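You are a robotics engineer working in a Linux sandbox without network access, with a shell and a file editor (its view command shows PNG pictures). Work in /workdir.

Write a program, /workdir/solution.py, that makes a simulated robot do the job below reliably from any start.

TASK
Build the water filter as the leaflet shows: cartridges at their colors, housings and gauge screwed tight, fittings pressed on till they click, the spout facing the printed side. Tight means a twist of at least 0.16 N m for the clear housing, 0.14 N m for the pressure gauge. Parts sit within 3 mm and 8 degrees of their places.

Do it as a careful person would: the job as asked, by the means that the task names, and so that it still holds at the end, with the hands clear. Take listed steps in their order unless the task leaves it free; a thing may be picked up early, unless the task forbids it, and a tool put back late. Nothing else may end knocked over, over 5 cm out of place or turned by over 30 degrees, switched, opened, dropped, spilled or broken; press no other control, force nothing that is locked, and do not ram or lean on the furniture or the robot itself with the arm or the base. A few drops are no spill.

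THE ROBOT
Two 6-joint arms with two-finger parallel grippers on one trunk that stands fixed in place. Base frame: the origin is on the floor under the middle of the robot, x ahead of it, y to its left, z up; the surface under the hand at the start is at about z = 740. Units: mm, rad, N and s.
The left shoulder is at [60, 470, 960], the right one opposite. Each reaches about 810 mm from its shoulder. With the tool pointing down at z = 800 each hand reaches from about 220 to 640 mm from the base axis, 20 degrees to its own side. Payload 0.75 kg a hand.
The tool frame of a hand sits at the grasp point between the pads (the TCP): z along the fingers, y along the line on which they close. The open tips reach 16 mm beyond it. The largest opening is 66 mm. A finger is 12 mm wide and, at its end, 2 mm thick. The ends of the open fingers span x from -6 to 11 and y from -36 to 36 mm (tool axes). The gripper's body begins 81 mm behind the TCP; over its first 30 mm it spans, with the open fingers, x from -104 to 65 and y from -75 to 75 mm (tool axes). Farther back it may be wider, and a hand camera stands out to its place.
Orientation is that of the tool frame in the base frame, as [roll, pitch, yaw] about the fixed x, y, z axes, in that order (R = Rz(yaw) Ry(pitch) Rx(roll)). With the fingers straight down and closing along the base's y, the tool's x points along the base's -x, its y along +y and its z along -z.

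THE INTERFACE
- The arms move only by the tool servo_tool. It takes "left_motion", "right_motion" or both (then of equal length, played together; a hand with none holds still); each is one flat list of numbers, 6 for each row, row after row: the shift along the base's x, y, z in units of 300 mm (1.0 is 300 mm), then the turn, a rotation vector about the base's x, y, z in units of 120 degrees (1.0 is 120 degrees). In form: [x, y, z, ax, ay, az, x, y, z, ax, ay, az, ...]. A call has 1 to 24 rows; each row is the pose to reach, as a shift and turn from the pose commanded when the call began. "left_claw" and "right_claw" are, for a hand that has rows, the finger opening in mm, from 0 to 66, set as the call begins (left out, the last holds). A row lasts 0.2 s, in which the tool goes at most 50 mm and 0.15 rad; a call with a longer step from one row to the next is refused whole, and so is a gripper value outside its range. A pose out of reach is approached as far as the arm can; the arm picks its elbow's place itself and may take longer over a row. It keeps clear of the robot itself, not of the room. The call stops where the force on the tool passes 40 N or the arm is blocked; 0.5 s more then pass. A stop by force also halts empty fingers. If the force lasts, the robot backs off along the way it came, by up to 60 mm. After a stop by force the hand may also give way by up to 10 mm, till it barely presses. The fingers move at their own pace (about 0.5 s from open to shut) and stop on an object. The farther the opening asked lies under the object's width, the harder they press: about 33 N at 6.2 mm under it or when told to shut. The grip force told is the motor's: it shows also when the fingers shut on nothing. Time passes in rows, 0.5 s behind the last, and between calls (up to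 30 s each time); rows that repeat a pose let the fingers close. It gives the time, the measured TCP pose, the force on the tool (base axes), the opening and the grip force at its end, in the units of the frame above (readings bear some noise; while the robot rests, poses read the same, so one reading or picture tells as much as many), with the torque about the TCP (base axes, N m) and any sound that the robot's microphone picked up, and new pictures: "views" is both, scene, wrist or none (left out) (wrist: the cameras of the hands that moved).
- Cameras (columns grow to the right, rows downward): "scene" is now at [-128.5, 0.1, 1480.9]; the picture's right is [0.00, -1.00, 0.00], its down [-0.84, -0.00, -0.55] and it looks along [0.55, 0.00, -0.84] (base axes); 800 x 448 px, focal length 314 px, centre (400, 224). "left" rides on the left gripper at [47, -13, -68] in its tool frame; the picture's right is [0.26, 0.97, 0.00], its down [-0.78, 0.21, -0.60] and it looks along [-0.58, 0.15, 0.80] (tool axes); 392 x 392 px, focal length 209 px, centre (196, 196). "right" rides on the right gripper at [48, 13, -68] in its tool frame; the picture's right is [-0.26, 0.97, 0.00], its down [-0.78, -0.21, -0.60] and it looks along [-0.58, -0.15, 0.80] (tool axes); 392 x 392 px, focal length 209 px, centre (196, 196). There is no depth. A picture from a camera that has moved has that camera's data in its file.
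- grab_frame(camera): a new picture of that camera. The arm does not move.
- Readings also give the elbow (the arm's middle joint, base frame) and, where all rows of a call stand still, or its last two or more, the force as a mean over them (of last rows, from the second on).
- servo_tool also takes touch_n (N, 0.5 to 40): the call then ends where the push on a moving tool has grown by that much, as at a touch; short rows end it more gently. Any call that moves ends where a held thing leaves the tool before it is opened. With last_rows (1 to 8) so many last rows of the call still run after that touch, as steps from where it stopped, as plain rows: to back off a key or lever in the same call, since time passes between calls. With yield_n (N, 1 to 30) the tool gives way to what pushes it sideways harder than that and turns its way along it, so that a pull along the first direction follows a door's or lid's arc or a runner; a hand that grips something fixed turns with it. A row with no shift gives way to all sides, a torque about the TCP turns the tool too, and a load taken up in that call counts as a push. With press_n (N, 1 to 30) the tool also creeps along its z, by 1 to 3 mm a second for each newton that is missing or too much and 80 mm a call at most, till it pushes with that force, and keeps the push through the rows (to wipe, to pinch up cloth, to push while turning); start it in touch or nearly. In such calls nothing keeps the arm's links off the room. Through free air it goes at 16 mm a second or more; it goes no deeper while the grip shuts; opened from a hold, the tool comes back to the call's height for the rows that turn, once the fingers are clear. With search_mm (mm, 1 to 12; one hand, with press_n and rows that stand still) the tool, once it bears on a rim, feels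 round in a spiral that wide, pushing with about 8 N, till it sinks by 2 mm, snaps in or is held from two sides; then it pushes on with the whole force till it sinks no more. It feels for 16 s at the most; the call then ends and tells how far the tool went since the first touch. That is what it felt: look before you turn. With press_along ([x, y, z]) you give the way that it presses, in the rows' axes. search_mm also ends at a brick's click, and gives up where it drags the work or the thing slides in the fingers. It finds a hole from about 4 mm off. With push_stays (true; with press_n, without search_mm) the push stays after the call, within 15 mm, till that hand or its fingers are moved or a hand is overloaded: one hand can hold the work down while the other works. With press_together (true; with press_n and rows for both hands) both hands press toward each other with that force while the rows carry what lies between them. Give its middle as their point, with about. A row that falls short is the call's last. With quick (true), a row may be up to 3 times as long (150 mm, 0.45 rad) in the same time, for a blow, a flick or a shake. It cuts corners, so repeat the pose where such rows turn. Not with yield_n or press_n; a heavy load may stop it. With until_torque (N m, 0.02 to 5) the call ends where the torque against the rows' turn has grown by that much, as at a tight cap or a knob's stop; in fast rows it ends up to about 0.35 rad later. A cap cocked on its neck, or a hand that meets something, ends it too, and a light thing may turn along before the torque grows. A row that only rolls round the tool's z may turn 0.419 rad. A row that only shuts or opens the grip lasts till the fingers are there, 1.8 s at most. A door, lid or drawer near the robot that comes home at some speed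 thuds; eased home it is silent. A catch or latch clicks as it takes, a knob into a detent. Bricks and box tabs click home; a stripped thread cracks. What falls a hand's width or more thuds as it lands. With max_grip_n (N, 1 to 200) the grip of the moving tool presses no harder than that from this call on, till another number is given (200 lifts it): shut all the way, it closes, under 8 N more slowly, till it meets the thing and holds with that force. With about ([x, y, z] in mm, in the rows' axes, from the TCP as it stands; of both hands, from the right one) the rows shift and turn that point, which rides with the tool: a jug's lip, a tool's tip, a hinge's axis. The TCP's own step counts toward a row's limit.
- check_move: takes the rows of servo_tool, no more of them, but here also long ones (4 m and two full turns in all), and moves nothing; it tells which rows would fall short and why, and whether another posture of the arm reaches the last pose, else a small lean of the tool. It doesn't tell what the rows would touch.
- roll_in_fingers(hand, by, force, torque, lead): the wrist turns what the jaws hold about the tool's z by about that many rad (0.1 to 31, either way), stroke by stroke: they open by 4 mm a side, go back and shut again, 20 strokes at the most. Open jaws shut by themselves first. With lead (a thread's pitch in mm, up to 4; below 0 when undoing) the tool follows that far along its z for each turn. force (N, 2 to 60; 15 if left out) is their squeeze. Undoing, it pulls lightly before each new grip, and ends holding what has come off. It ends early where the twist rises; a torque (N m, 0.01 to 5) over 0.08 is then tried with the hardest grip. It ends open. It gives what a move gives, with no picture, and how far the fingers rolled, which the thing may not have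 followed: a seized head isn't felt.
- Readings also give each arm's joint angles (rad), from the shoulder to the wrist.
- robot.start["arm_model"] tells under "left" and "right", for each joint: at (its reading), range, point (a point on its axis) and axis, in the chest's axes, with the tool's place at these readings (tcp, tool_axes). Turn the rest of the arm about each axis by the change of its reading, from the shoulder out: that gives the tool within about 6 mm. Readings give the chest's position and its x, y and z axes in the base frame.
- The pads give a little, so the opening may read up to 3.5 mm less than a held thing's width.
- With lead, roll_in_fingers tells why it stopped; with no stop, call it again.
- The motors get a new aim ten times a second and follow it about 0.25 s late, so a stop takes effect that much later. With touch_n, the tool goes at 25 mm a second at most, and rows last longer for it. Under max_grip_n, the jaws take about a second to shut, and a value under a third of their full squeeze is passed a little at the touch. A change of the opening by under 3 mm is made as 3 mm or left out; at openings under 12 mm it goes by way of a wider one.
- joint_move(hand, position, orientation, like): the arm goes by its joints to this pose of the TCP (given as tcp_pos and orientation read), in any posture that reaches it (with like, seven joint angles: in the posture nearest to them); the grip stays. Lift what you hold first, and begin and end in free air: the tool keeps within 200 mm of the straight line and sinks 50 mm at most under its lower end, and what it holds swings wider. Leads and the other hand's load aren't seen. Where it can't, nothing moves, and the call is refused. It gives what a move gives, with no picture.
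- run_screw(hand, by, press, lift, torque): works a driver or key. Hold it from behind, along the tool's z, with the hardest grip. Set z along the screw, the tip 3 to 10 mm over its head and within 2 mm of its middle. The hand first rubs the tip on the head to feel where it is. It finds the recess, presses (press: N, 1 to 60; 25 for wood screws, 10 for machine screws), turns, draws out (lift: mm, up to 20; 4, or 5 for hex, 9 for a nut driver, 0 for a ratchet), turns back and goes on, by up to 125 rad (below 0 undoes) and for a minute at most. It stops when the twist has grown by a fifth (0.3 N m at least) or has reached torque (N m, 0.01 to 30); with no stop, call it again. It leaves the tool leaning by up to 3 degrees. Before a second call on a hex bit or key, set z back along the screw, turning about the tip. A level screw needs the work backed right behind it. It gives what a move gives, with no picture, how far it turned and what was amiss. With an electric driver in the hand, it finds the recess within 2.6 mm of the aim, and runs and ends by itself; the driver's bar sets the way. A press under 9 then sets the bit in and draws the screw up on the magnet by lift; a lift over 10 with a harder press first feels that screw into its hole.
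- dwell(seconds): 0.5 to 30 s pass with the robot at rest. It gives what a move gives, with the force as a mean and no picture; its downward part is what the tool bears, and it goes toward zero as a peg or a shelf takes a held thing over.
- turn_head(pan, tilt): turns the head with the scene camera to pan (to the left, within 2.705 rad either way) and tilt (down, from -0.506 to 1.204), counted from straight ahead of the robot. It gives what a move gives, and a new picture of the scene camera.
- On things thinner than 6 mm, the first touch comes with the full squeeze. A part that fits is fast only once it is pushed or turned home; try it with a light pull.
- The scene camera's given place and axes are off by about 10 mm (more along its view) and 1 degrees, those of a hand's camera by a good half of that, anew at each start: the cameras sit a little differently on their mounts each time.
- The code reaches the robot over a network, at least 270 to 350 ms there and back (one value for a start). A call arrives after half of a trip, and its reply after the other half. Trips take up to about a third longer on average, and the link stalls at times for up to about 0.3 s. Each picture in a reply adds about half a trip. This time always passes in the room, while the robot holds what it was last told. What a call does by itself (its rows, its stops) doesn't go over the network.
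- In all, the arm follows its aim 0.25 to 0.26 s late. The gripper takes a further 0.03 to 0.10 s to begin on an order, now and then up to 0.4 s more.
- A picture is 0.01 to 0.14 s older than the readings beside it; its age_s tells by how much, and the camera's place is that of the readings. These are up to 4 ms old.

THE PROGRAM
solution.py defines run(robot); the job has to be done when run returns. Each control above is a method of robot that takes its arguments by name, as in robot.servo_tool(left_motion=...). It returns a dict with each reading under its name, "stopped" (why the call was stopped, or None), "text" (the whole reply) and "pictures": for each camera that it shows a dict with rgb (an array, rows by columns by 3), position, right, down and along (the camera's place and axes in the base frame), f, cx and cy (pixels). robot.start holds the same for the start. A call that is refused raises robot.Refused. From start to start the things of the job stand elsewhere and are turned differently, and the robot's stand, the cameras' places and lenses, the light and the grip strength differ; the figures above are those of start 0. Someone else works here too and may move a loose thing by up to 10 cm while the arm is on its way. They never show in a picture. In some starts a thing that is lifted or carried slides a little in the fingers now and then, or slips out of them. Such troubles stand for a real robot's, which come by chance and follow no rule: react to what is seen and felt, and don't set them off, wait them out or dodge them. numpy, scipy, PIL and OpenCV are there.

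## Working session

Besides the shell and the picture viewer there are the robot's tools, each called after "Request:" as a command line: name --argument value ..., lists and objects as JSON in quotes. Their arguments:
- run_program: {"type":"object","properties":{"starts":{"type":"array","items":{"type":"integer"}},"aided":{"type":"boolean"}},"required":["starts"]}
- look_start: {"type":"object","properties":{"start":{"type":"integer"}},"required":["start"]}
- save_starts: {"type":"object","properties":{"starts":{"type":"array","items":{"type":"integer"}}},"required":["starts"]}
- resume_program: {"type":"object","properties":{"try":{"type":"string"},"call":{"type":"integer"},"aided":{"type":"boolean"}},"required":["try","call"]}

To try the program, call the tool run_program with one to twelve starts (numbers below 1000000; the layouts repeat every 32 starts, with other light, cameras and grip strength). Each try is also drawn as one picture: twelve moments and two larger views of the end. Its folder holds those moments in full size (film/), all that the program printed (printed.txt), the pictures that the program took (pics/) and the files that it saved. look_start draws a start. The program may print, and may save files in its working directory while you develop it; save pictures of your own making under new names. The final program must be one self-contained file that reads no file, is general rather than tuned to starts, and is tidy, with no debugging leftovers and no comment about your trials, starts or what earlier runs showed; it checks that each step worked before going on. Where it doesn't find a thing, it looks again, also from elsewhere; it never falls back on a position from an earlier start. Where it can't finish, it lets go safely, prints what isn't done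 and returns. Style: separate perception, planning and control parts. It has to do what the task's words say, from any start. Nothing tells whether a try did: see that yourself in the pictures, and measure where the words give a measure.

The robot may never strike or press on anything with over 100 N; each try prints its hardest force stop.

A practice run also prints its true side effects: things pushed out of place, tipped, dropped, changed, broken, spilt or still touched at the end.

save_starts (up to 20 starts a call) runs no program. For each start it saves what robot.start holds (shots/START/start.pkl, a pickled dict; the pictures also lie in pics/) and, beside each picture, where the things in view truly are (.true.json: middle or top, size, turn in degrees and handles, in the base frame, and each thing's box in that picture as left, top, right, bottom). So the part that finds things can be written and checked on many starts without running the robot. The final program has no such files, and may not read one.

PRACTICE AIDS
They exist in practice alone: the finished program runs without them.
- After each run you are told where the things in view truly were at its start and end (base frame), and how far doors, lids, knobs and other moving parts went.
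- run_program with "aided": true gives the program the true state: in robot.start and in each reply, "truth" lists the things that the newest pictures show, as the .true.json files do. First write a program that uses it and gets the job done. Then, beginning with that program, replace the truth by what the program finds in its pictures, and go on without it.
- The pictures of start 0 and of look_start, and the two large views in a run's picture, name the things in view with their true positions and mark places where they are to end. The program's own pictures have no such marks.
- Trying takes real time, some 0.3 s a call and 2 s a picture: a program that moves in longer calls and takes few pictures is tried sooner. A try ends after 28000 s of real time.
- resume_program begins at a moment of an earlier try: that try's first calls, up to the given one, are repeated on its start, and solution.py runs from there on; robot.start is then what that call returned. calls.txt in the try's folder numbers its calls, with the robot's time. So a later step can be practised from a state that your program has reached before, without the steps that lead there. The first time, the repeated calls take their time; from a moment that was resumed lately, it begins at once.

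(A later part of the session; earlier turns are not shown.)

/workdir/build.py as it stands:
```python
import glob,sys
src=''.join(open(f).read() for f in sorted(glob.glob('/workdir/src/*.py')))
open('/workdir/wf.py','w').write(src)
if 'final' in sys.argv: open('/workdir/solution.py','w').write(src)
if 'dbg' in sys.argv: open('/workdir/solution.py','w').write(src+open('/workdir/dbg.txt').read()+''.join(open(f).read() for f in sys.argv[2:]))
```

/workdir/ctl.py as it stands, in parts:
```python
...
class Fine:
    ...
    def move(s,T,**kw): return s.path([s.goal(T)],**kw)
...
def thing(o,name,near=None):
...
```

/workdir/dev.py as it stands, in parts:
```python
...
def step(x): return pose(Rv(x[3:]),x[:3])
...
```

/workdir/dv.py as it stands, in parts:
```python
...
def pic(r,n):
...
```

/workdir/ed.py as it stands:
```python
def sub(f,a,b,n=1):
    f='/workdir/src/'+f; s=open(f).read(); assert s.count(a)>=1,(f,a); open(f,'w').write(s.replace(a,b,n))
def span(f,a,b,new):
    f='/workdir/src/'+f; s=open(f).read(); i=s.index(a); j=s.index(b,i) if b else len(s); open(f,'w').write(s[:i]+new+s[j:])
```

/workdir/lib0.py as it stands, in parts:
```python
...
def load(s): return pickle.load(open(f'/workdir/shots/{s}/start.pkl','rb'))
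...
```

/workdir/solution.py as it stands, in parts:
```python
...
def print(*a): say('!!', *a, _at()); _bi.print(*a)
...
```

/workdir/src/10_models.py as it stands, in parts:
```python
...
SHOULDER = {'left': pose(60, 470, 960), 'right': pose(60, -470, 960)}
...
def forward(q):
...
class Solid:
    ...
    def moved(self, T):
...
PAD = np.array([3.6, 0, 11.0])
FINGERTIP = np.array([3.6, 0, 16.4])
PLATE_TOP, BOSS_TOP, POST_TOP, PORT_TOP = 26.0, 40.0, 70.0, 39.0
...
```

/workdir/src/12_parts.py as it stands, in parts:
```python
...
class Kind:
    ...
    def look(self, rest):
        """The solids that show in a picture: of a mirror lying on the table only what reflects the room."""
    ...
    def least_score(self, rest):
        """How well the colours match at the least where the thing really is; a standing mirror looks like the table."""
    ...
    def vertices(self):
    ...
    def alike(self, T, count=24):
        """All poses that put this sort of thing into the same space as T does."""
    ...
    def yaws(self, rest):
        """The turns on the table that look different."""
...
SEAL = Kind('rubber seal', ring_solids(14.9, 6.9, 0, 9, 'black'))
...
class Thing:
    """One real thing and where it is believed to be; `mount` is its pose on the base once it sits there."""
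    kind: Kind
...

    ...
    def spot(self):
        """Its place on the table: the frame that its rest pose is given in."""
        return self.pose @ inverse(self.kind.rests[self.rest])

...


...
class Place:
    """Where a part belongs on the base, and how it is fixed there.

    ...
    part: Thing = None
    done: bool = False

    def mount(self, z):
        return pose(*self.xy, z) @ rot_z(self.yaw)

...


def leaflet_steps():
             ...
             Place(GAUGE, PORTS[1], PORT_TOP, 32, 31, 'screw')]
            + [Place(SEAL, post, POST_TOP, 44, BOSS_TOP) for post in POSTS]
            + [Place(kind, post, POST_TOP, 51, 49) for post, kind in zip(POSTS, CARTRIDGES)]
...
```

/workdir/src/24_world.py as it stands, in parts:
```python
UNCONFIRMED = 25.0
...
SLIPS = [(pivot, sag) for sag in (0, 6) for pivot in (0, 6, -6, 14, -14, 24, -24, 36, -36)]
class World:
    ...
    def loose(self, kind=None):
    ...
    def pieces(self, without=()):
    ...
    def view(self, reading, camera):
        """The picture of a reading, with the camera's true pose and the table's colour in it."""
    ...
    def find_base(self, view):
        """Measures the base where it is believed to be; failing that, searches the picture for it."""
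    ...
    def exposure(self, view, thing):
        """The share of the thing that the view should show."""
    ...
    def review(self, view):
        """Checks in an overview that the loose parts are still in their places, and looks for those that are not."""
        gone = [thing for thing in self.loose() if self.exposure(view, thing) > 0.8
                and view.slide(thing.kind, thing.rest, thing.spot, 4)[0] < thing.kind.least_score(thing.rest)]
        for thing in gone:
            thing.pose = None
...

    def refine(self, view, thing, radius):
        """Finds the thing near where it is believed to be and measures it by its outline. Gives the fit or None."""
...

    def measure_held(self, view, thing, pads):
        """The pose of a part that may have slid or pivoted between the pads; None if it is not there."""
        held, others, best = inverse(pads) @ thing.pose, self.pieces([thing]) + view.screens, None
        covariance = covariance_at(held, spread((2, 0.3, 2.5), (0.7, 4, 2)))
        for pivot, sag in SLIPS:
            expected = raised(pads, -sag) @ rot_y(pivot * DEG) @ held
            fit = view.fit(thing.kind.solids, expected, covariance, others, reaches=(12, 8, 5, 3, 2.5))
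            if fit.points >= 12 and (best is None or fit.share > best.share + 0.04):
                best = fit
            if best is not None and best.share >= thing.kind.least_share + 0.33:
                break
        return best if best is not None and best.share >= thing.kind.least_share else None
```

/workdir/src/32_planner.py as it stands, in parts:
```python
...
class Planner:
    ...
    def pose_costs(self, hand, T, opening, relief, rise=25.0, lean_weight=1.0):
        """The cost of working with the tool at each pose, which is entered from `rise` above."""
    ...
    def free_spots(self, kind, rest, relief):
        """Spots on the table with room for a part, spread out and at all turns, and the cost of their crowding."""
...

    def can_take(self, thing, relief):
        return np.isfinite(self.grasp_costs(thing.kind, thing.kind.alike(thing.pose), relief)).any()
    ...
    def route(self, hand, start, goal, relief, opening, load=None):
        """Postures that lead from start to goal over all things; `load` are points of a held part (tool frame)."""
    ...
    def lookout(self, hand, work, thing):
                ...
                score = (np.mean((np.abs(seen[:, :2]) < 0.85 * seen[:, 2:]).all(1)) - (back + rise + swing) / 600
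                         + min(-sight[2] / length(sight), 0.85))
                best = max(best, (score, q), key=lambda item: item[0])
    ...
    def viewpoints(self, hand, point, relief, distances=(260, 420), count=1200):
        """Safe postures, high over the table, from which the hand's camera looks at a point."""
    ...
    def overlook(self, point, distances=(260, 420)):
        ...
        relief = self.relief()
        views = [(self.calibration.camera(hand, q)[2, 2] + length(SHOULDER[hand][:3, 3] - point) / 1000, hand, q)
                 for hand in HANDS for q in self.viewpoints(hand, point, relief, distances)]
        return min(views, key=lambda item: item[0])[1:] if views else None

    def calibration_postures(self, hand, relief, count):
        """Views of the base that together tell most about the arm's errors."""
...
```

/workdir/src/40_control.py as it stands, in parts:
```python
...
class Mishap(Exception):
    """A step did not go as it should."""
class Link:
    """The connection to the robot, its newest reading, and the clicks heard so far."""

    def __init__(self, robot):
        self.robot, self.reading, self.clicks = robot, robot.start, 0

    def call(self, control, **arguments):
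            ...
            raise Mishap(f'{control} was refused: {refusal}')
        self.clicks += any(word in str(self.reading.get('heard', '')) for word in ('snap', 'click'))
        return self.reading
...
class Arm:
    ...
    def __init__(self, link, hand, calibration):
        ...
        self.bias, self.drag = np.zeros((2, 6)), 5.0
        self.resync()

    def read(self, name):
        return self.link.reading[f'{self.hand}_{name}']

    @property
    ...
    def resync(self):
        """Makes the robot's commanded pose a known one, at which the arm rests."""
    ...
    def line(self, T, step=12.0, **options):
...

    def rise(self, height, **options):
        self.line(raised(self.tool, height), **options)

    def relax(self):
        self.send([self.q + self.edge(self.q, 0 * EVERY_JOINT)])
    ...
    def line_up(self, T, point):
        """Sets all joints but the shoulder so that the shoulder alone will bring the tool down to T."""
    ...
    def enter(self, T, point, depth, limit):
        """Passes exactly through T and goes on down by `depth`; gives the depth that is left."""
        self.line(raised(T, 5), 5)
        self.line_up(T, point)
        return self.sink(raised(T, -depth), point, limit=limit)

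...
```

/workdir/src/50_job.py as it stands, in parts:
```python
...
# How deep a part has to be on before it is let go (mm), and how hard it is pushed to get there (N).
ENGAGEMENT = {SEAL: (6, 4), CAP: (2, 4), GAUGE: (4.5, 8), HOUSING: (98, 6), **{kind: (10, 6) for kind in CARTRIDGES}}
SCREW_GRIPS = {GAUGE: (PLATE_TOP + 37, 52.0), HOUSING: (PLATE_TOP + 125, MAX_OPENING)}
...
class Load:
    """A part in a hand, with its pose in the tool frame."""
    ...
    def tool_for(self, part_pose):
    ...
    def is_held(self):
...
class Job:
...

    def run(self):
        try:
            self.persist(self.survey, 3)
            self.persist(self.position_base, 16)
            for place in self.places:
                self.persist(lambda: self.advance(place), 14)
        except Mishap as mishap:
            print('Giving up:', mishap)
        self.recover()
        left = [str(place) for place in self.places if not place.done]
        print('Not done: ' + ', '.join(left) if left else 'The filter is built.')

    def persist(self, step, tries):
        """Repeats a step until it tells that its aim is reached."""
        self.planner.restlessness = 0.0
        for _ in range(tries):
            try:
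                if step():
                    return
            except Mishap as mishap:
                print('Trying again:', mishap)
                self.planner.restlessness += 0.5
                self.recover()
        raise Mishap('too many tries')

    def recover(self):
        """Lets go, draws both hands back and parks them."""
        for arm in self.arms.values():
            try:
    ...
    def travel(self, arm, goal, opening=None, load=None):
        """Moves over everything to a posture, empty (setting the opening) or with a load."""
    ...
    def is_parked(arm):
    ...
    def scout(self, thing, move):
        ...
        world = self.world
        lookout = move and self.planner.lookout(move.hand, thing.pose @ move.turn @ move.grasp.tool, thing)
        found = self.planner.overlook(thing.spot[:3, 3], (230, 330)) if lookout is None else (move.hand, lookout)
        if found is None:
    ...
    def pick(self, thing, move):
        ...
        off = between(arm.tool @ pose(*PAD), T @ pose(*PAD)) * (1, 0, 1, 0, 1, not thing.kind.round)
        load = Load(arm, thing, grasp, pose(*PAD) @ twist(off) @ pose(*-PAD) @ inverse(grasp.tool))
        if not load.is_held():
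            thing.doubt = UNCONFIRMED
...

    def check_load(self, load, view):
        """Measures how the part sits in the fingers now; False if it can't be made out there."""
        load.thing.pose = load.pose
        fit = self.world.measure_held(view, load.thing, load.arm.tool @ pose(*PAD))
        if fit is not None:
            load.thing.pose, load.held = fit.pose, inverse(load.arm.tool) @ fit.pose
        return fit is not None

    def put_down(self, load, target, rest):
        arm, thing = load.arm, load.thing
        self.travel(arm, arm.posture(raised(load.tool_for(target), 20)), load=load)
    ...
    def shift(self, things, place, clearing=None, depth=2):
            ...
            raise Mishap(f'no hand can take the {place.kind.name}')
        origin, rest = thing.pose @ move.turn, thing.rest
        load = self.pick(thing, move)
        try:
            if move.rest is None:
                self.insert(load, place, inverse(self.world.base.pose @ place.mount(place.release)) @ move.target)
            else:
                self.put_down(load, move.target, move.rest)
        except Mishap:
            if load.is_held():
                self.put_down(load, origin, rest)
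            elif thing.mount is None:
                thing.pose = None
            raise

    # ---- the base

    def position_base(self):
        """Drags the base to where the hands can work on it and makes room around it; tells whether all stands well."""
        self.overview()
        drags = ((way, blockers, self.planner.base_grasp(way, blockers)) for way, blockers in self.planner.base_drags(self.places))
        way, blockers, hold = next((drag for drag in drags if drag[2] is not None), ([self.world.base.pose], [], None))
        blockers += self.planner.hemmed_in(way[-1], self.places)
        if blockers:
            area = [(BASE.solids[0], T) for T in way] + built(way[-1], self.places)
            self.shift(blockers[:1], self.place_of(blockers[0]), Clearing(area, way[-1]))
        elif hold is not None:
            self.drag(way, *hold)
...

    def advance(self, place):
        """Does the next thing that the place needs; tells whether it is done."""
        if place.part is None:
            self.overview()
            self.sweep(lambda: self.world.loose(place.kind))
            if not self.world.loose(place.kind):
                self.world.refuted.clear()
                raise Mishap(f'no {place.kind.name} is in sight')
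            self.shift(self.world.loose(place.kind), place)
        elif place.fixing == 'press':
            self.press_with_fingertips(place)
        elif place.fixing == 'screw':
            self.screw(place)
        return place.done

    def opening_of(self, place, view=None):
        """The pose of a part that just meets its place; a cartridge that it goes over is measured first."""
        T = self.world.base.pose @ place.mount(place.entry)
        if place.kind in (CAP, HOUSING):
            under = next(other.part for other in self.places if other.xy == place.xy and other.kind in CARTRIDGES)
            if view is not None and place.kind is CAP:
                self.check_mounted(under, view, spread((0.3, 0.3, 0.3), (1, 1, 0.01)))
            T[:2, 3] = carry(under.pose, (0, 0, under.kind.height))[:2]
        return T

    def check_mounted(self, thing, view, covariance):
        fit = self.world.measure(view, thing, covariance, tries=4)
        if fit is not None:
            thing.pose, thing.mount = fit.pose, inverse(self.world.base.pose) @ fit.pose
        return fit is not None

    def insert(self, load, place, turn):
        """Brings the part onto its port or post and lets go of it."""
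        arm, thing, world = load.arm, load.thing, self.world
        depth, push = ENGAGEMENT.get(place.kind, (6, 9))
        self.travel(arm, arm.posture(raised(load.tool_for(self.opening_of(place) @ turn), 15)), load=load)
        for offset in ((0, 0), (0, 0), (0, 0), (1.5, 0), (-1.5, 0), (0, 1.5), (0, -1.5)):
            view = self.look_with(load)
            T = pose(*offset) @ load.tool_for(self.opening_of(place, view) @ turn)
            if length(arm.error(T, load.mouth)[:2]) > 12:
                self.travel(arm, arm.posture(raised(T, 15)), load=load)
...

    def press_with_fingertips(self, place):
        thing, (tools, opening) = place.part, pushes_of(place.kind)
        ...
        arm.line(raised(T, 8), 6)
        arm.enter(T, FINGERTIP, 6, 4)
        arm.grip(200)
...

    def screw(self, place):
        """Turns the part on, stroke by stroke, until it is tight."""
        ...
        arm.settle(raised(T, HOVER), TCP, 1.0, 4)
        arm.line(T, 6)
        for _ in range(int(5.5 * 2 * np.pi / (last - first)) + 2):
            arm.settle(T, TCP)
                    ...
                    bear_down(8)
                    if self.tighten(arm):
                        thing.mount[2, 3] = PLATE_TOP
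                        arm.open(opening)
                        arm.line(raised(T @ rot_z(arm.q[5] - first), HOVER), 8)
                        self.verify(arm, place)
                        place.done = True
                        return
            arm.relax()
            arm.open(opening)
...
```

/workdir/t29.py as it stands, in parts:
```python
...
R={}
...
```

```bash
cd /workdir; python3 - <<'E'
from ed import *
span('24_world.py',"    def measure_held(",None,'''    def measure_held(self, view, thing, pads):
        """The pose of a part in the fingers; that it slid or pivoted is believed only if that fits clearly better."""
        held, others = inverse(pads) @ thing.pose, self.pieces([thing]) + view.screens
        best = view.fit(thing.kind.solids, thing.pose, covariance_at(held, spread((0.8, 0.3, 0.8), (0.5, 0.7, 1))), others)
        for pivot, sag in SLIPS:
            fit = view.fit(thing.kind.solids, raised(pads, -sag) @ rot_y(pivot * DEG) @ held,
                           covariance_at(held, spread((2, 0.3, 2.5), (0.7, 4, 2))), others, reaches=(12, 8, 5, 3, 2.5))
            if fit.share > best.share + 0.07 and fit.points > 0.9 * best.points:
                best = fit
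            if best.share >= thing.kind.least_share + 0.25:
                break
        return best if best.share >= thing.kind.least_share and best.points >= 12 else None
''')
E
python3 t29.py
cat > t30.py <<'E'
# fake slips: perturb the belief, see if the measurement comes back
from dv import *
rng=np.random.default_rng(0); R={}
for r,n,name in pickle.load(open('held_cases.pkl','rb')):
    W,v,o=pic(r,n); h=list(o['pictures'])[0]; W.find_base(v)
    tool=W.calibration.tool(h,joint_reading(o,h)); pads=tool@pose(*PAD)
    t=min([t for t in W.parts if t.kind.name==name and t.pose is not None and t.mount is None],key=lambda t:length(t.pose[:3,3]-tool[:3,3]))
    f0=W.measure_held(v,t,pads)
    if f0 is None: continue
    for piv,sag in ((0,3),(10,1),(-10,2),(20,4)):
        t.pose=raised(pads,sag)@rot_y(-piv*DEG)@inverse(pads)@f0.pose
        f=W.measure_held(v,t,pads); d=between(f0.pose,f.pose) if f else np.full(6,np.nan)
        R.setdefault(name.split()[-1] if 'cart' in name else name,[]).append((length(d[:2]),length(d[3:5])/DEG))
for k,v in R.items(): v=np.array(v).reshape(-1,4,2); print('%-16s'%k,'median',np.nanmedian(v,0).ravel().round(1),'max',np.nanmax(v,0).ravel().round(1),'fail',np.isnan(v[...,0]).sum())
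E
python3 t30.py
```

```text
inlet elbow      10 rms [1.03 0.78 0.75 1.14 1.47 1.71] max [2.18 2.81 3.47] share 0.8 0.87
red port cap     7 rms [0.88 0.67 0.19 0.65 0.53 1.08] max [1.01 0.93 2.81] share 0.79 0.86
green flow knob  8 rms [1.02 0.56 0.2  0.9  0.61 2.24] max [1.57 1.12 5.99] share 0.81 0.86
pressure gauge   7 rms [0.74 0.91 0.32 0.75 0.82 0.94] max [1.1  1.2  1.53] share 0.85 0.96
rubber seal      13 rms [0.93 0.96 0.42 1.01 1.55 1.23] max [1.95 2.75 2.78] share 0.9 0.96
cartridge        9 rms [0.82 1.22 0.46 0.61 0.71 0.51] max [1.1  1.63 0.75] share 0.79 0.94
blue cap         9 rms [1.   0.97 0.38 1.02 0.61 0.41] max [1.8  1.02 0.59] share 0.82 0.88
clear housing    11 rms [0.81 0.6  0.41 0.62 0.83 0.46] max [0.87 1.53 0.83] share 0.77 0.89
spout            2 rms [0.99 0.41 0.48 0.95 0.66 0.1 ] max [1.05 0.93 0.12] share 0.69 0.73
inlet elbow      median [0.2 0.4 0.6 2.  0.3 1.1 0.8 2.8] max [0.7 2.  3.9 9.6 1.9 5.3 3.9 9.6] fail 0
red port cap     median [0.3 0.8 0.3 3.4 0.2 2.4 0.4 5.2] max [ 1.   5.4  1.9  9.8  2.3 10.   1.  14.6] fail 0
green flow knob  median [0.2 0.1 0.2 1.9 0.3 2.3 0.2 2. ] max [ 0.4  1.   3.2 10.   1.   5.5  4.4 14.4] fail 0
pressure gauge   median [0.2 0.4 0.1 0.2 0.2 0.5 0.2 0.3] max [0.4 0.5 4.7 9.6 0.7 1.4 2.  4.1] fail 0
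rubber seal      median [0.3 0.6 0.6 2.6 0.2 0.6 0.9 3.3] max [ 0.7  1.9  1.   3.6  0.5  1.1  1.5 14.4] fail 0
cartridge        median [0.1 0.1 0.1 0.1 0.1 0.2 0.2 0.3] max [0.3 0.3 3.6 2.6 0.3 0.3 5.1 3.7] fail 0
blue cap         median [0.2 0.3 0.2 2.1 0.1 0.6 0.3 3.2] max [ 0.3  0.4  0.3  3.6  0.2  4.3  1.  19.7] fail 0
clear housing    median [0.1 0.  3.6 1.8 0.1 0.  2.9 1.4] max [ 0.5  0.3 11.6  5.9  3.4  1.7  4.2  1.9] fail 0
spout            median [0.6 0.2 1.1 2.4 1.5 2.2 2.4 3.8] max [0.7 0.2 1.5 3.1 2.1 2.9 2.5 5.2] fail 0
```

```bash
cd /workdir; python3 - <<'E'
from ed import *
span('24_world.py',"    def measure_held(",None,'''    def measure_held(self, view, thing, pads):
        """The pose of a part in the fingers; that it slid or pivoted is believed only if that fits clearly better."""
        held, others = inverse(pads) @ thing.pose, self.pieces([thing]) + view.screens
        best = view.fit(thing.kind.solids, thing.pose, covariance_at(held, spread((0.8, 0.3, 0.8), (0.5, 0.7, 1))), others)
        to_beat, points = best.share + 0.08, 0.9 * best.points
        for pivot, sag in SLIPS:
            if to_beat > 0.97:
                break
            fit = view.fit(thing.kind.solids, raised(pads, -sag) @ rot_y(pivot * DEG) @ held,
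                           covariance_at(held, spread((2, 0.3, 2.5), (0.7, 4, 2))), others, reaches=(12, 8, 5, 3, 2.5))
            if fit.share > to_beat and fit.points > points:
                best, to_beat, points = fit, fit.share + 0.02, 0.9 * fit.points
        return best if best.share >= thing.kind.least_share and best.points >= 12 else None
''')
E
python3 t29.py; time python3 t30.py
```

```text
inlet elbow      10 rms [1.03 0.78 0.75 1.17 1.58 1.64] max [2.29 3.11 3.29] share 0.8 0.87
red port cap     7 rms [0.88 0.67 0.19 0.62 0.54 2.72] max [1.01 0.93 6.6 ] share 0.79 0.87
green flow knob  8 rms [1.02 0.56 0.2  0.9  0.61 2.24] max [1.57 1.12 5.99] share 0.81 0.86
pressure gauge   7 rms [0.74 0.91 0.32 0.75 0.82 0.94] max [1.1  1.2  1.53] share 0.85 0.96
rubber seal      13 rms [0.93 0.96 0.42 1.01 1.51 1.24] max [1.95 2.78 3.44] share 0.89 0.95
cartridge        9 rms [0.82 1.22 0.46 0.61 0.71 0.51] max [1.1  1.63 0.75] share 0.79 0.94
blue cap         9 rms [1.   0.97 0.38 1.02 0.61 0.41] max [1.8  1.02 0.59] share 0.82 0.88
clear housing    11 rms [0.81 0.6  0.41 0.62 0.83 0.46] max [0.87 1.53 0.83] share 0.77 0.89
spout            2 rms [0.99 0.41 0.48 0.95 0.66 0.1 ] max [1.05 0.93 0.12] share 0.69 0.73
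inlet elbow      median [0.2 0.4 0.5 1.4 0.3 0.5 0.4 1.3] max [1.3 2.6 3.9 9.6 1.9 4.4 3.9 9.6] fail 0
red port cap     median [0.3 0.8 0.3 2.9 0.2 1.7 0.3 3.5] max [ 1.   5.4  0.8  9.8  1.8 10.   0.8  3.8] fail 0
green flow knob  median [0.2 0.1 0.1 1.3 0.1 0.9 0.2 1.6] max [ 0.4  1.6  0.6  3.3  5.2 13.7  4.8 16.3] fail 0
pressure gauge   median [0.2 0.4 0.1 0.2 0.2 0.5 0.2 0.3] max [0.4 0.5 4.7 9.6 0.7 1.4 2.  4.1] fail 0
rubber seal      median [0.3 0.2 0.6 2.7 0.2 0.8 0.7 3.3] max [0.7 1.6 1.  3.6 0.7 3.5 1.4 4.9] fail 0
cartridge        median [0.1 0.1 0.1 0.1 0.1 0.2 0.1 0.1] max [0.3 0.3 0.2 0.3 0.3 0.3 0.3 0.3] fail 0
blue cap         median [0.3 0.4 0.2 2.7 0.3 3.3 0.3 3.2] max [ 0.4  4.4  1.  21.   0.7  5.2  1.  19.7] fail 0
clear housing    median [0.1 0.  0.1 0.  0.1 0.  0.1 0. ] max [0.5 0.3 3.6 1.8 3.6 1.8 3.4 1.7] fail 0
spout            median [0.6 0.2 0.5 0.9 1.2 0.9 1.4 1.3] max [0.7 0.2 0.8 1.7 2.1 1.6 2.3 2.3] fail 0
real	3m24.087s
user	3m24.111s
sys	0m0.108s
```

```bash
cd /workdir; grep -h "heard" runs/031_*/t.txt | sort | uniq -c; python3 - <<'E'
from ed import *
# ---- parts
sub('12_parts.py','''    """One real thing and where it is believed to be; `mount` is its pose on the base once it sits there."""''',
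'''    """One real thing and where it is believed to be.

    `rest` tells how it rests on the table (None if it is caught askew); `mount` is its pose on the base once it sits there.
    """''')
sub('12_parts.py',"        return self.pose @ inverse(self.kind.rests[self.rest])","        return on_table(*self.pose[:2, 3]) if self.rest is None else self.pose @ inverse(self.kind.rests[self.rest])")
sub('12_parts.py',"""    done: bool = False

""","""    fixed: bool = False
    seen: bool = False

    @property
    def done(self):
        return self.seen and (self.fixed or not self.fixing)

    @property
    def seat(self):
        return self.mount(PLATE_TOP if self.fixed else self.lodge)

""")
sub('12_parts.py',"Place(SEAL, post, POST_TOP, 44, BOSS_TOP)","Place(SEAL, post, POST_TOP, 66, BOSS_TOP)")
# ---- world
span('24_world.py',"        gone = [thing","        for thing in gone","""        gone = [thing for thing in self.loose() if thing.rest is not None and self.exposure(view, thing) > 0.8
                and view.slide(thing.kind, thing.rest, thing.spot, 4)[0] < thing.kind.least_score(thing.rest)
                and self.fit_resting(view, thing, thing.rest, thing.spot).share < thing.kind.least_share + 0.2]
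""")
span('24_world.py',"    def refine(","    def measure_held",'''    def fit_resting(self, view, thing, rest, spot):
        """The spot of a thing that rests on the table, by its outline."""
        resting = thing.kind.rests[rest]
        turns = len(thing.kind.yaws(resting)) > 1
        return view.fit([solid.moved(resting) for solid in thing.kind.look(rest)], spot,
                        spread((5, 5, 0.3), (0.3, 0.3, 12 if turns else 0.01)), self.pieces([thing]) + view.screens, tries=2)

    def refine(self, view, thing, radius):
        """Finds the thing near where it is believed to be and measures it. Where its colours fail, its outline must be plain."""
        if thing.rest is None:
            return self.measure(view, thing, spread(1.5, 3))
        kind, cover = thing.kind, view.cover.copy()
        view.ignore(view.mask([(solid, T) for solid, T in self.pieces([thing])
                               if length(carry(T, solid.vertices.mean(0))[:2] - thing.spot[:2, 3]) > 10], 1))
        score, spot = view.slide(kind, thing.rest, thing.spot, 4)
        found = view.search(kind, thing.spot[:2, 3], radius)[:4] if radius >= UNCONFIRMED else [(score, thing.rest, spot)]
        found = [item for item in found if item[0] > max(kind.least_score(item[1]), found[0][0] - 0.12)]
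        view.restore(cover)
        fits = [(score, rest, self.fit_resting(view, thing, rest, spot))
                for score, rest, spot in found + [(score, thing.rest, thing.spot)]]
        fits = [(score, rest, fit) for score, rest, fit in fits
                if fit.points >= 12 and fit.share >= kind.least_share + 0.15 * (score < kind.least_score(rest))]
        if not fits:
            return False
        _, thing.rest, fit = max(fits, key=lambda item: item[0] + item[2].share)
        thing.pose = on_table(*fit.pose[:2, 3], heading(fit.pose)) @ kind.rests[thing.rest]
        thing.doubt = length(view.camera[:3, 3] - fit.pose[:3, 3]) / 150
        return True

    def measure(self, view, thing, covariance):
        """Measures a part on the base by its outline; False if it is not about where expected."""
        fit = view.fit(thing.kind.solids, thing.pose, covariance, self.pieces([thing]) + view.screens, tries=4)
        if fit.share < thing.kind.least_share or fit.points < 12:
            return False
        thing.pose = fit.pose
        if thing.mount is not None:
            thing.mount = inverse(self.base.pose) @ fit.pose
        return True

    def sits(self, view, place):
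        """Whether the view shows the part on its seat."""
        thing = place.part
        thing.pose, thing.mount = self.base.pose @ place.seat, place.seat
        if not self.measure(view, thing, spread((0.6, 0.6, 2), (2, 2, 0.01 if thing.kind.round else 5))):
            return False
        error = between(place.seat, thing.mount)
        return (length(error[:2]) < 2.5 and abs(error[2]) < (5 if place.fixing and not place.fixed else 2.5)
                and length(error[3:]) < 6 * DEG)

    def caught(self, view, place):
        """The best fit of a part that hangs too high or askew on its place."""
        thing, fits = place.part, []
        for z in np.arange(place.entry + 2, place.lodge, -8):
            for tilt in ((0, 0), (14, 0), (-14, 0), (0, 14), (0, -14)):
                T = self.base.pose @ place.mount(z) @ twist(np.r_[0, 0, 0, tilt, 0] * DEG)
                fits.append(view.fit(thing.kind.solids, T, spread((2, 2, 4), (7, 7, 0.01 if thing.kind.round else 10)),
                                     self.pieces([thing]) + view.screens))
        return max(fits, key=lambda fit: fit.share * (fit.points >= 20))

''')
# ---- planner
sub('32_planner.py',"""                         + min(-sight[2] / length(sight), 0.85))""","""                         + min(-sight[2] / length(sight), 0.85) + self.restlessness * self.dice.random() / 2)""")
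sub('32_planner.py',"""        views = [(self.calibration.camera(hand, q)[2, 2] + length(SHOULDER[hand][:3, 3] - point) / 1000, hand, q)
""","""        views = [(self.calibration.camera(hand, q)[2, 2] + length(SHOULDER[hand][:3, 3] - point) / 1000
                  + self.restlessness * self.dice.random() / 2, hand, q)
""")
sub('32_planner.py',"""    def calibration_postures(""","""    def glances(self, point):
        \"\"\"For each hand some posture from which it sees a point close by.\"\"\"
        relief = self.relief()
        views = [(hand, self.viewpoints(hand, point, relief, (170, 260))) for hand in HANDS]
        return [(hand, self.dice.choice(postures)) for hand, postures in views if len(postures)]

    def calibration_postures(""")
sub('32_planner.py',"""    def can_take(""","""    def refuge(self, hand, start, thing, held, opening):
        \"\"\"Where a hand can put down the part that it holds: its pose there and its rest; None if nowhere.\"\"\"
        kind, relief, options = thing.kind, self.relief(thing), []
        for rest, resting in enumerate(kind.rests):
            spots, crowding = self.free_spots(kind, rest, relief)
            states = kind.alike(spots @ resting)
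            costs = self.pose_costs(hand, states @ inverse(held), opening, relief) + crowding[:, None]
            options += [(costs[k], states[k], rest) for k in zip(*np.nonzero(np.isfinite(costs)))]
        for _, target, rest in sorted(options, key=lambda item: item[0])[:20]:
            goal = self.calibration.joints(hand, raised(target, 20) @ inverse(held))
            if self.route(hand, start, goal, relief, opening, carry(held, kind.skin)) is not None:
                return target, rest
        return None

    def can_take(""")
# ---- control
sub('40_control.py','''newest reading, and the clicks heard so far."""''','''newest reading, and whether a click was heard."""''')
sub('40_control.py',"self.robot, self.reading, self.clicks = robot, robot.start, 0","self.robot, self.reading, self.clicked = robot, robot.start, False")
sub('40_control.py',"self.clicks += any(","self.clicked |= any(")
sub('40_control.py',"""                self.resync()
                if 'the torque grew' in str(reading['stopped']):
                    return False
                raise Mishap(reading['stopped'] or 'a pose is out of reach')
""","""                miss = between(forward(self.command), forward(self.q))
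                self.resync()
                if 'the torque grew' in str(reading['stopped']):
                    return False
                if reading['stopped'] or length(miss[:3]) > 20 or length(miss[3:]) > 0.2:
                    raise Mishap(reading['stopped'] or 'a pose is out of reach')
""")
sub('40_control.py',"""    def rise(self, height, **options):
        self.line(raised(self.tool, height), **options)

""","")
sub('40_control.py',"""        \"\"\"Passes exactly through T and goes on down by `depth`; gives the depth that is left.\"\"\"
        self.line(raised(T, 5), 5)
        self.line_up(T, point)
""","""        \"\"\"Passes through T, exactly just below it, and goes on down by `depth`; gives the depth that is left.\"\"\"
        self.line(raised(T, 5), 5)
        self.line_up(raised(T, -1), point)
""")
E
```

```text
     24       heard snap
```

```bash
cd /workdir; python3 - <<'E'
from ed import *
f='50_job.py'
sub(f,"ENGAGEMENT = {SEAL: (6, 4),","ENGAGEMENT = {SEAL: (1.5, 4),")
span(f,"    def run(self):","    def recover(",'''    def run(self):
        if self.persist(self.survey, 3):
            self.persist(self.position_base, 5)
            for place in self.places:
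                self.link.clicked = False
                if not self.persist(lambda: self.advance(place), 10) and place.part is None:
                    break
        self.recover()
        left = [str(place) for place in self.places if not place.done]
        print('Not done, or not surely: ' + ', '.join(left) if left else 'The filter is built.')

    def persist(self, step, mishaps):
        """Repeats a step until it tells that its aim is reached; False if that fails too often."""
        self.planner.restlessness = 0.0
        for _ in range(mishaps + 14):
            try:
                if step():
                    return True
            except Mishap as mishap:
                print('Mishap:', mishap)
                self.planner.restlessness += 0.5
                self.recover()
                mishaps -= 1
                if not mishaps:
                    break
        return False

''')
sub(f,"""        lookout = move and self.planner.lookout(move.hand, thing.pose @ move.turn @ move.grasp.tool, thing)
        found = self.planner.overlook(thing.spot[:3, 3], (230, 330))""","""        lookout = move and self.planner.lookout(move.hand, thing.pose @ move.turn @ move.grasp.tool, thing)
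        found = self.planner.overlook(thing.pose[:3, 3], (230, 330))""")
sub(f,"""        load = Load(arm, thing, grasp, pose(*PAD) @ twist(off) @ pose(*-PAD) @ inverse(grasp.tool))
""","""        load = Load(arm, thing, grasp, pose(*PAD) @ twist(off) @ pose(*-PAD) @ inverse(grasp.tool))
""")
span(f,"    def check_load(","    def put_down(",'''    def check_load(self, load, view):
        """Makes sure that the part is still held, and measures how it sits in the fingers if the view shows that."""
        if not load.is_held():
            raise Mishap(f'the {load.thing.kind.name} slipped away')
        load.thing.pose = load.pose
        fit = self.world.measure_held(view, load.thing, load.arm.tool @ pose(*PAD))
        if fit is not None:
            load.thing.pose, load.held = fit.pose, inverse(load.arm.tool) @ fit.pose

''')
span(f,"        origin, rest = thing.pose @ move.turn","    # ---- the base",'''        load = self.pick(thing, move)
        try:
            if move.rest is None:
                self.insert(load, place, inverse(self.world.base.pose @ place.mount(place.release)) @ move.target)
            else:
                self.put_down(load, move.target, move.rest)
        except Mishap:
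            if thing.mount is None:
                self.get_rid_of(load)
            raise

    def get_rid_of(self, load):
        """After a mishap, puts down what the hand still holds; a part that is not put down has to be looked for."""
        arm, thing = load.arm, load.thing
        for _ in range(3):
            refuge = load.is_held() and self.planner.refuge(arm.hand, arm.q, thing, load.held, load.grasp.opening)
            try:
                if refuge:
                    return self.put_down(load, *refuge)
            except Mishap as mishap:
                print('Mishap:', mishap)
                self.planner.restlessness += 0.5
        thing.pose = None

''')
span(f,"    def advance(","    def press_with_fingertips(",'''    def advance(self, place):
        """Does the next thing that the place needs; tells whether it is done."""
        place.fixed |= place.fixing == 'press' and self.link.clicked
        if place.part is None:
            self.fetch(place)
        elif not place.seen:
            self.verify(place)
        elif place.fixing == 'press':
            self.press_with_fingertips(place)
        else:
            self.screw(place)
        return place.done

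    def fetch(self, place):
        """Moves a part toward its place; one that is caught askew comes first."""
        world = self.world
        self.overview()
        self.sweep(lambda: world.loose(place.kind))
        things = world.loose(place.kind)
        if not things:
            world.refuted.clear()
            raise Mishap(f'no {place.kind.name} is in sight')
        self.shift([thing for thing in things if thing.rest is None] or things, place)

    def opening_of(self, place, view=None):
        """The pose of a part that just meets its place; a cartridge that it goes over is measured first."""
        T = self.world.base.pose @ place.mount(place.entry)
        if place.kind in (CAP, HOUSING):
            under = next(other.part for other in self.places if other.xy == place.xy and other.kind in CARTRIDGES)
            if view is not None and place.kind is CAP:
                self.world.measure(view, under, spread((0.3, 0.3, 0.3), (1, 1, 0.01)))
            T[:2, 3] = carry(under.pose, (0, 0, under.kind.height))[:2]
        return T

    def insert(self, load, place, turn):
        """Brings the part onto its port or post, presses a fitting on, and lets go."""
        arm = load.arm
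        self.travel(arm, arm.posture(raised(load.tool_for(self.opening_of(place) @ turn), 15)), load=load)
        for offset in ((0, 0), (0, 0), (0, 0), (1.5, 0), (-1.5, 0), (0, 1.5), (0, -1.5)):
            T = pose(*offset) @ load.tool_for(self.opening_of(place, self.look_with(load)) @ turn)
            if length(arm.error(T, load.mouth)[:2]) > 12:
                self.travel(arm, arm.posture(raised(T, 15)), load=load)
            elif self.engage(load, place, turn, T):
                break
        else:
            raise Mishap(f'the {place} does not go on')
        place.part, load.thing.mount = load.thing, place.seat
        self.world.move_base(0, 0)
        if place.fixing == 'press':
            self.press(arm, load.mouth, 30, 32)
        self.let_go(arm, load.grasp.opening)

    def engage(self, load, place, turn, T):
        """Lowers the part, which meets its place with the tool at T. If it does not go on, lifts it and gives False."""
        arm, (depth, push) = load.arm, ENGAGEMENT.get(place.kind, (6, 9))
        arm.line(raised(T, 12), 5)
        arm.settle(raised(T, 12), load.mouth, 1.5, 3)
        if arm.enter(T, load.mouth, 4, push) < 2:
            if place.release < place.entry - 4:
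                T = load.tool_for(self.world.base.pose @ place.mount(place.release) @ turn)
                arm.glide(T, load.mouth, 5 if place.kind is HOUSING else 3, push)
            if self.link.clicked:
                return True
            self.look_with(load)
            if load.pose[2, 3] < TABLE_Z + place.entry - depth:
                return True
        arm.line(raised(arm.tool, max(0, place.entry + TABLE_Z + 15 - load.pose[2, 3])), 6)
        return False

    def look_with(self, load):
        """Measures the base, and the part in the hand."""
        load.thing.pose = load.pose
        view = self.look_at_base(load.arm)
        self.check_load(load, view)
        return view

    def views_of(self, point):
        """Pictures of a point of the base: from the hand that is at work there, then from elsewhere."""
        yield from [self.look(arm) for arm in self.arms.values() if not self.is_parked(arm)]
        for glance in self.planner.glances(point):
            yield self.look_from(*glance)

    def verify(self, place):
        """Makes sure by sight that the part sits on its place. If it is seen askew or elsewhere, it is loose again."""
        world, thing, views = self.world, place.part, []
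        for view in filter(world.find_base, self.views_of(carry(world.base.pose @ place.seat, (0, 0, thing.kind.height / 2)))):
            place.seen = world.sits(view, place)
            if place.seen:
                return
            views.append(view)
        if views and not place.fixed:
            fit = max((world.caught(view, place) for view in views), key=lambda fit: fit.share)
            thing.pose = thing.mount = None
            if fit.share > thing.kind.least_share + 0.2:
                thing.pose, thing.rest, thing.doubt = fit.pose, None, 3.0
            else:
                self.overview()
                self.sweep(lambda: thing.pose is not None and thing.doubt < UNCONFIRMED)
            if thing.pose is not None and thing.doubt < UNCONFIRMED:
                place.part = None
        if place.part is not None:
            thing.pose, thing.mount = world.base.pose @ place.seat, place.seat
        raise Mishap(f'the {place} does not sit well')

    def press(self, arm, point, most, most_read=np.inf):
        """Pushes down ever harder until it clicks, or the hand slides. A leaning hand pushes a little along itself."""
        q, start = arm.q, arm.tool
        for force in np.arange(6, most + 1, 3):
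            if self.link.clicked or length(arm.error(start, point)[:3]) > 8 or length(arm.read('ft_force')) > most_read:
                break
            arm.send([arm.strain(q, force * np.r_[0.4 * start[:2, 2], -1], point)] * 2)

''')
span(f,"        arm.enter(T, FINGERTIP, 6, 4)","    def screw(",'''        place.seen = False
        arm.enter(T, FINGERTIP, 6, 4)
        arm.grip(200)
        self.press(arm, FINGERTIP, 39)
        arm.relax()
        arm.open(opening)
        arm.line(raised(arm.tool, 4))
        arm.line(backed(arm.tool, HOVER), 8)
        if not self.link.clicked:
            raise Mishap(f'the {place} does not click')

''')
sub(f,"""        arm.line(T, 6)
        for _ in range(int(5.5""","""        place.seen = False
        arm.line(T, 6)
        for _ in range(int(5.5""")
sub(f,"""                    if self.tighten(arm):
                        thing.mount[2, 3] = PLATE_TOP
                        arm.open(opening)
                        arm.line(raised(T @ rot_z(arm.q[5] - first), HOVER), 8)
                        self.verify(arm, place)
                        place.done = True
                        return
""","""                    place.fixed = self.tighten(arm)
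                    if place.fixed:
                        arm.open(opening)
                        arm.line(raised(T @ rot_z(arm.q[5] - first), HOVER), 8)
                        return
""")
E
sed -n '/def shift/,/def get_rid/p' src/50_job.py
```

```text
    def shift(self, things, place, clearing=None, depth=2):
        """Moves one of the parts one step toward its place, or else something that keeps the hands from them."""
        thing, move = self.plan(things, place, clearing)
        thing = thing or max(things, key=lambda thing: thing.doubt)
        if move is not None or thing.doubt >= UNCONFIRMED:
            self.scout(thing, move)
            thing, move = self.plan([thing], place, clearing)
        if move is None:
            for thing in things if depth else []:
                obstacle, base = self.planner.obstacle(thing), clearing.base if clearing else self.world.base.pose
                if obstacle is not None:
                    area = [(drum(170, 0, 1, 'mask'), thing.spot)] + (clearing.pieces if clearing else built(base, self.places))
                    return self.shift([obstacle], self.place_of(obstacle), Clearing(area, base), depth - 1)
            raise Mishap(f'no hand can take the {place.kind.name}')
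        load = self.pick(thing, move)
        try:
            if move.rest is None:
                self.insert(load, place, inverse(self.world.base.pose @ place.mount(place.release)) @ move.target)
            else:
                self.put_down(load, move.target, move.rest)
        except Mishap:
            if thing.mount is None:
                self.get_rid_of(load)
            raise

    def get_rid_of(self, load):
```

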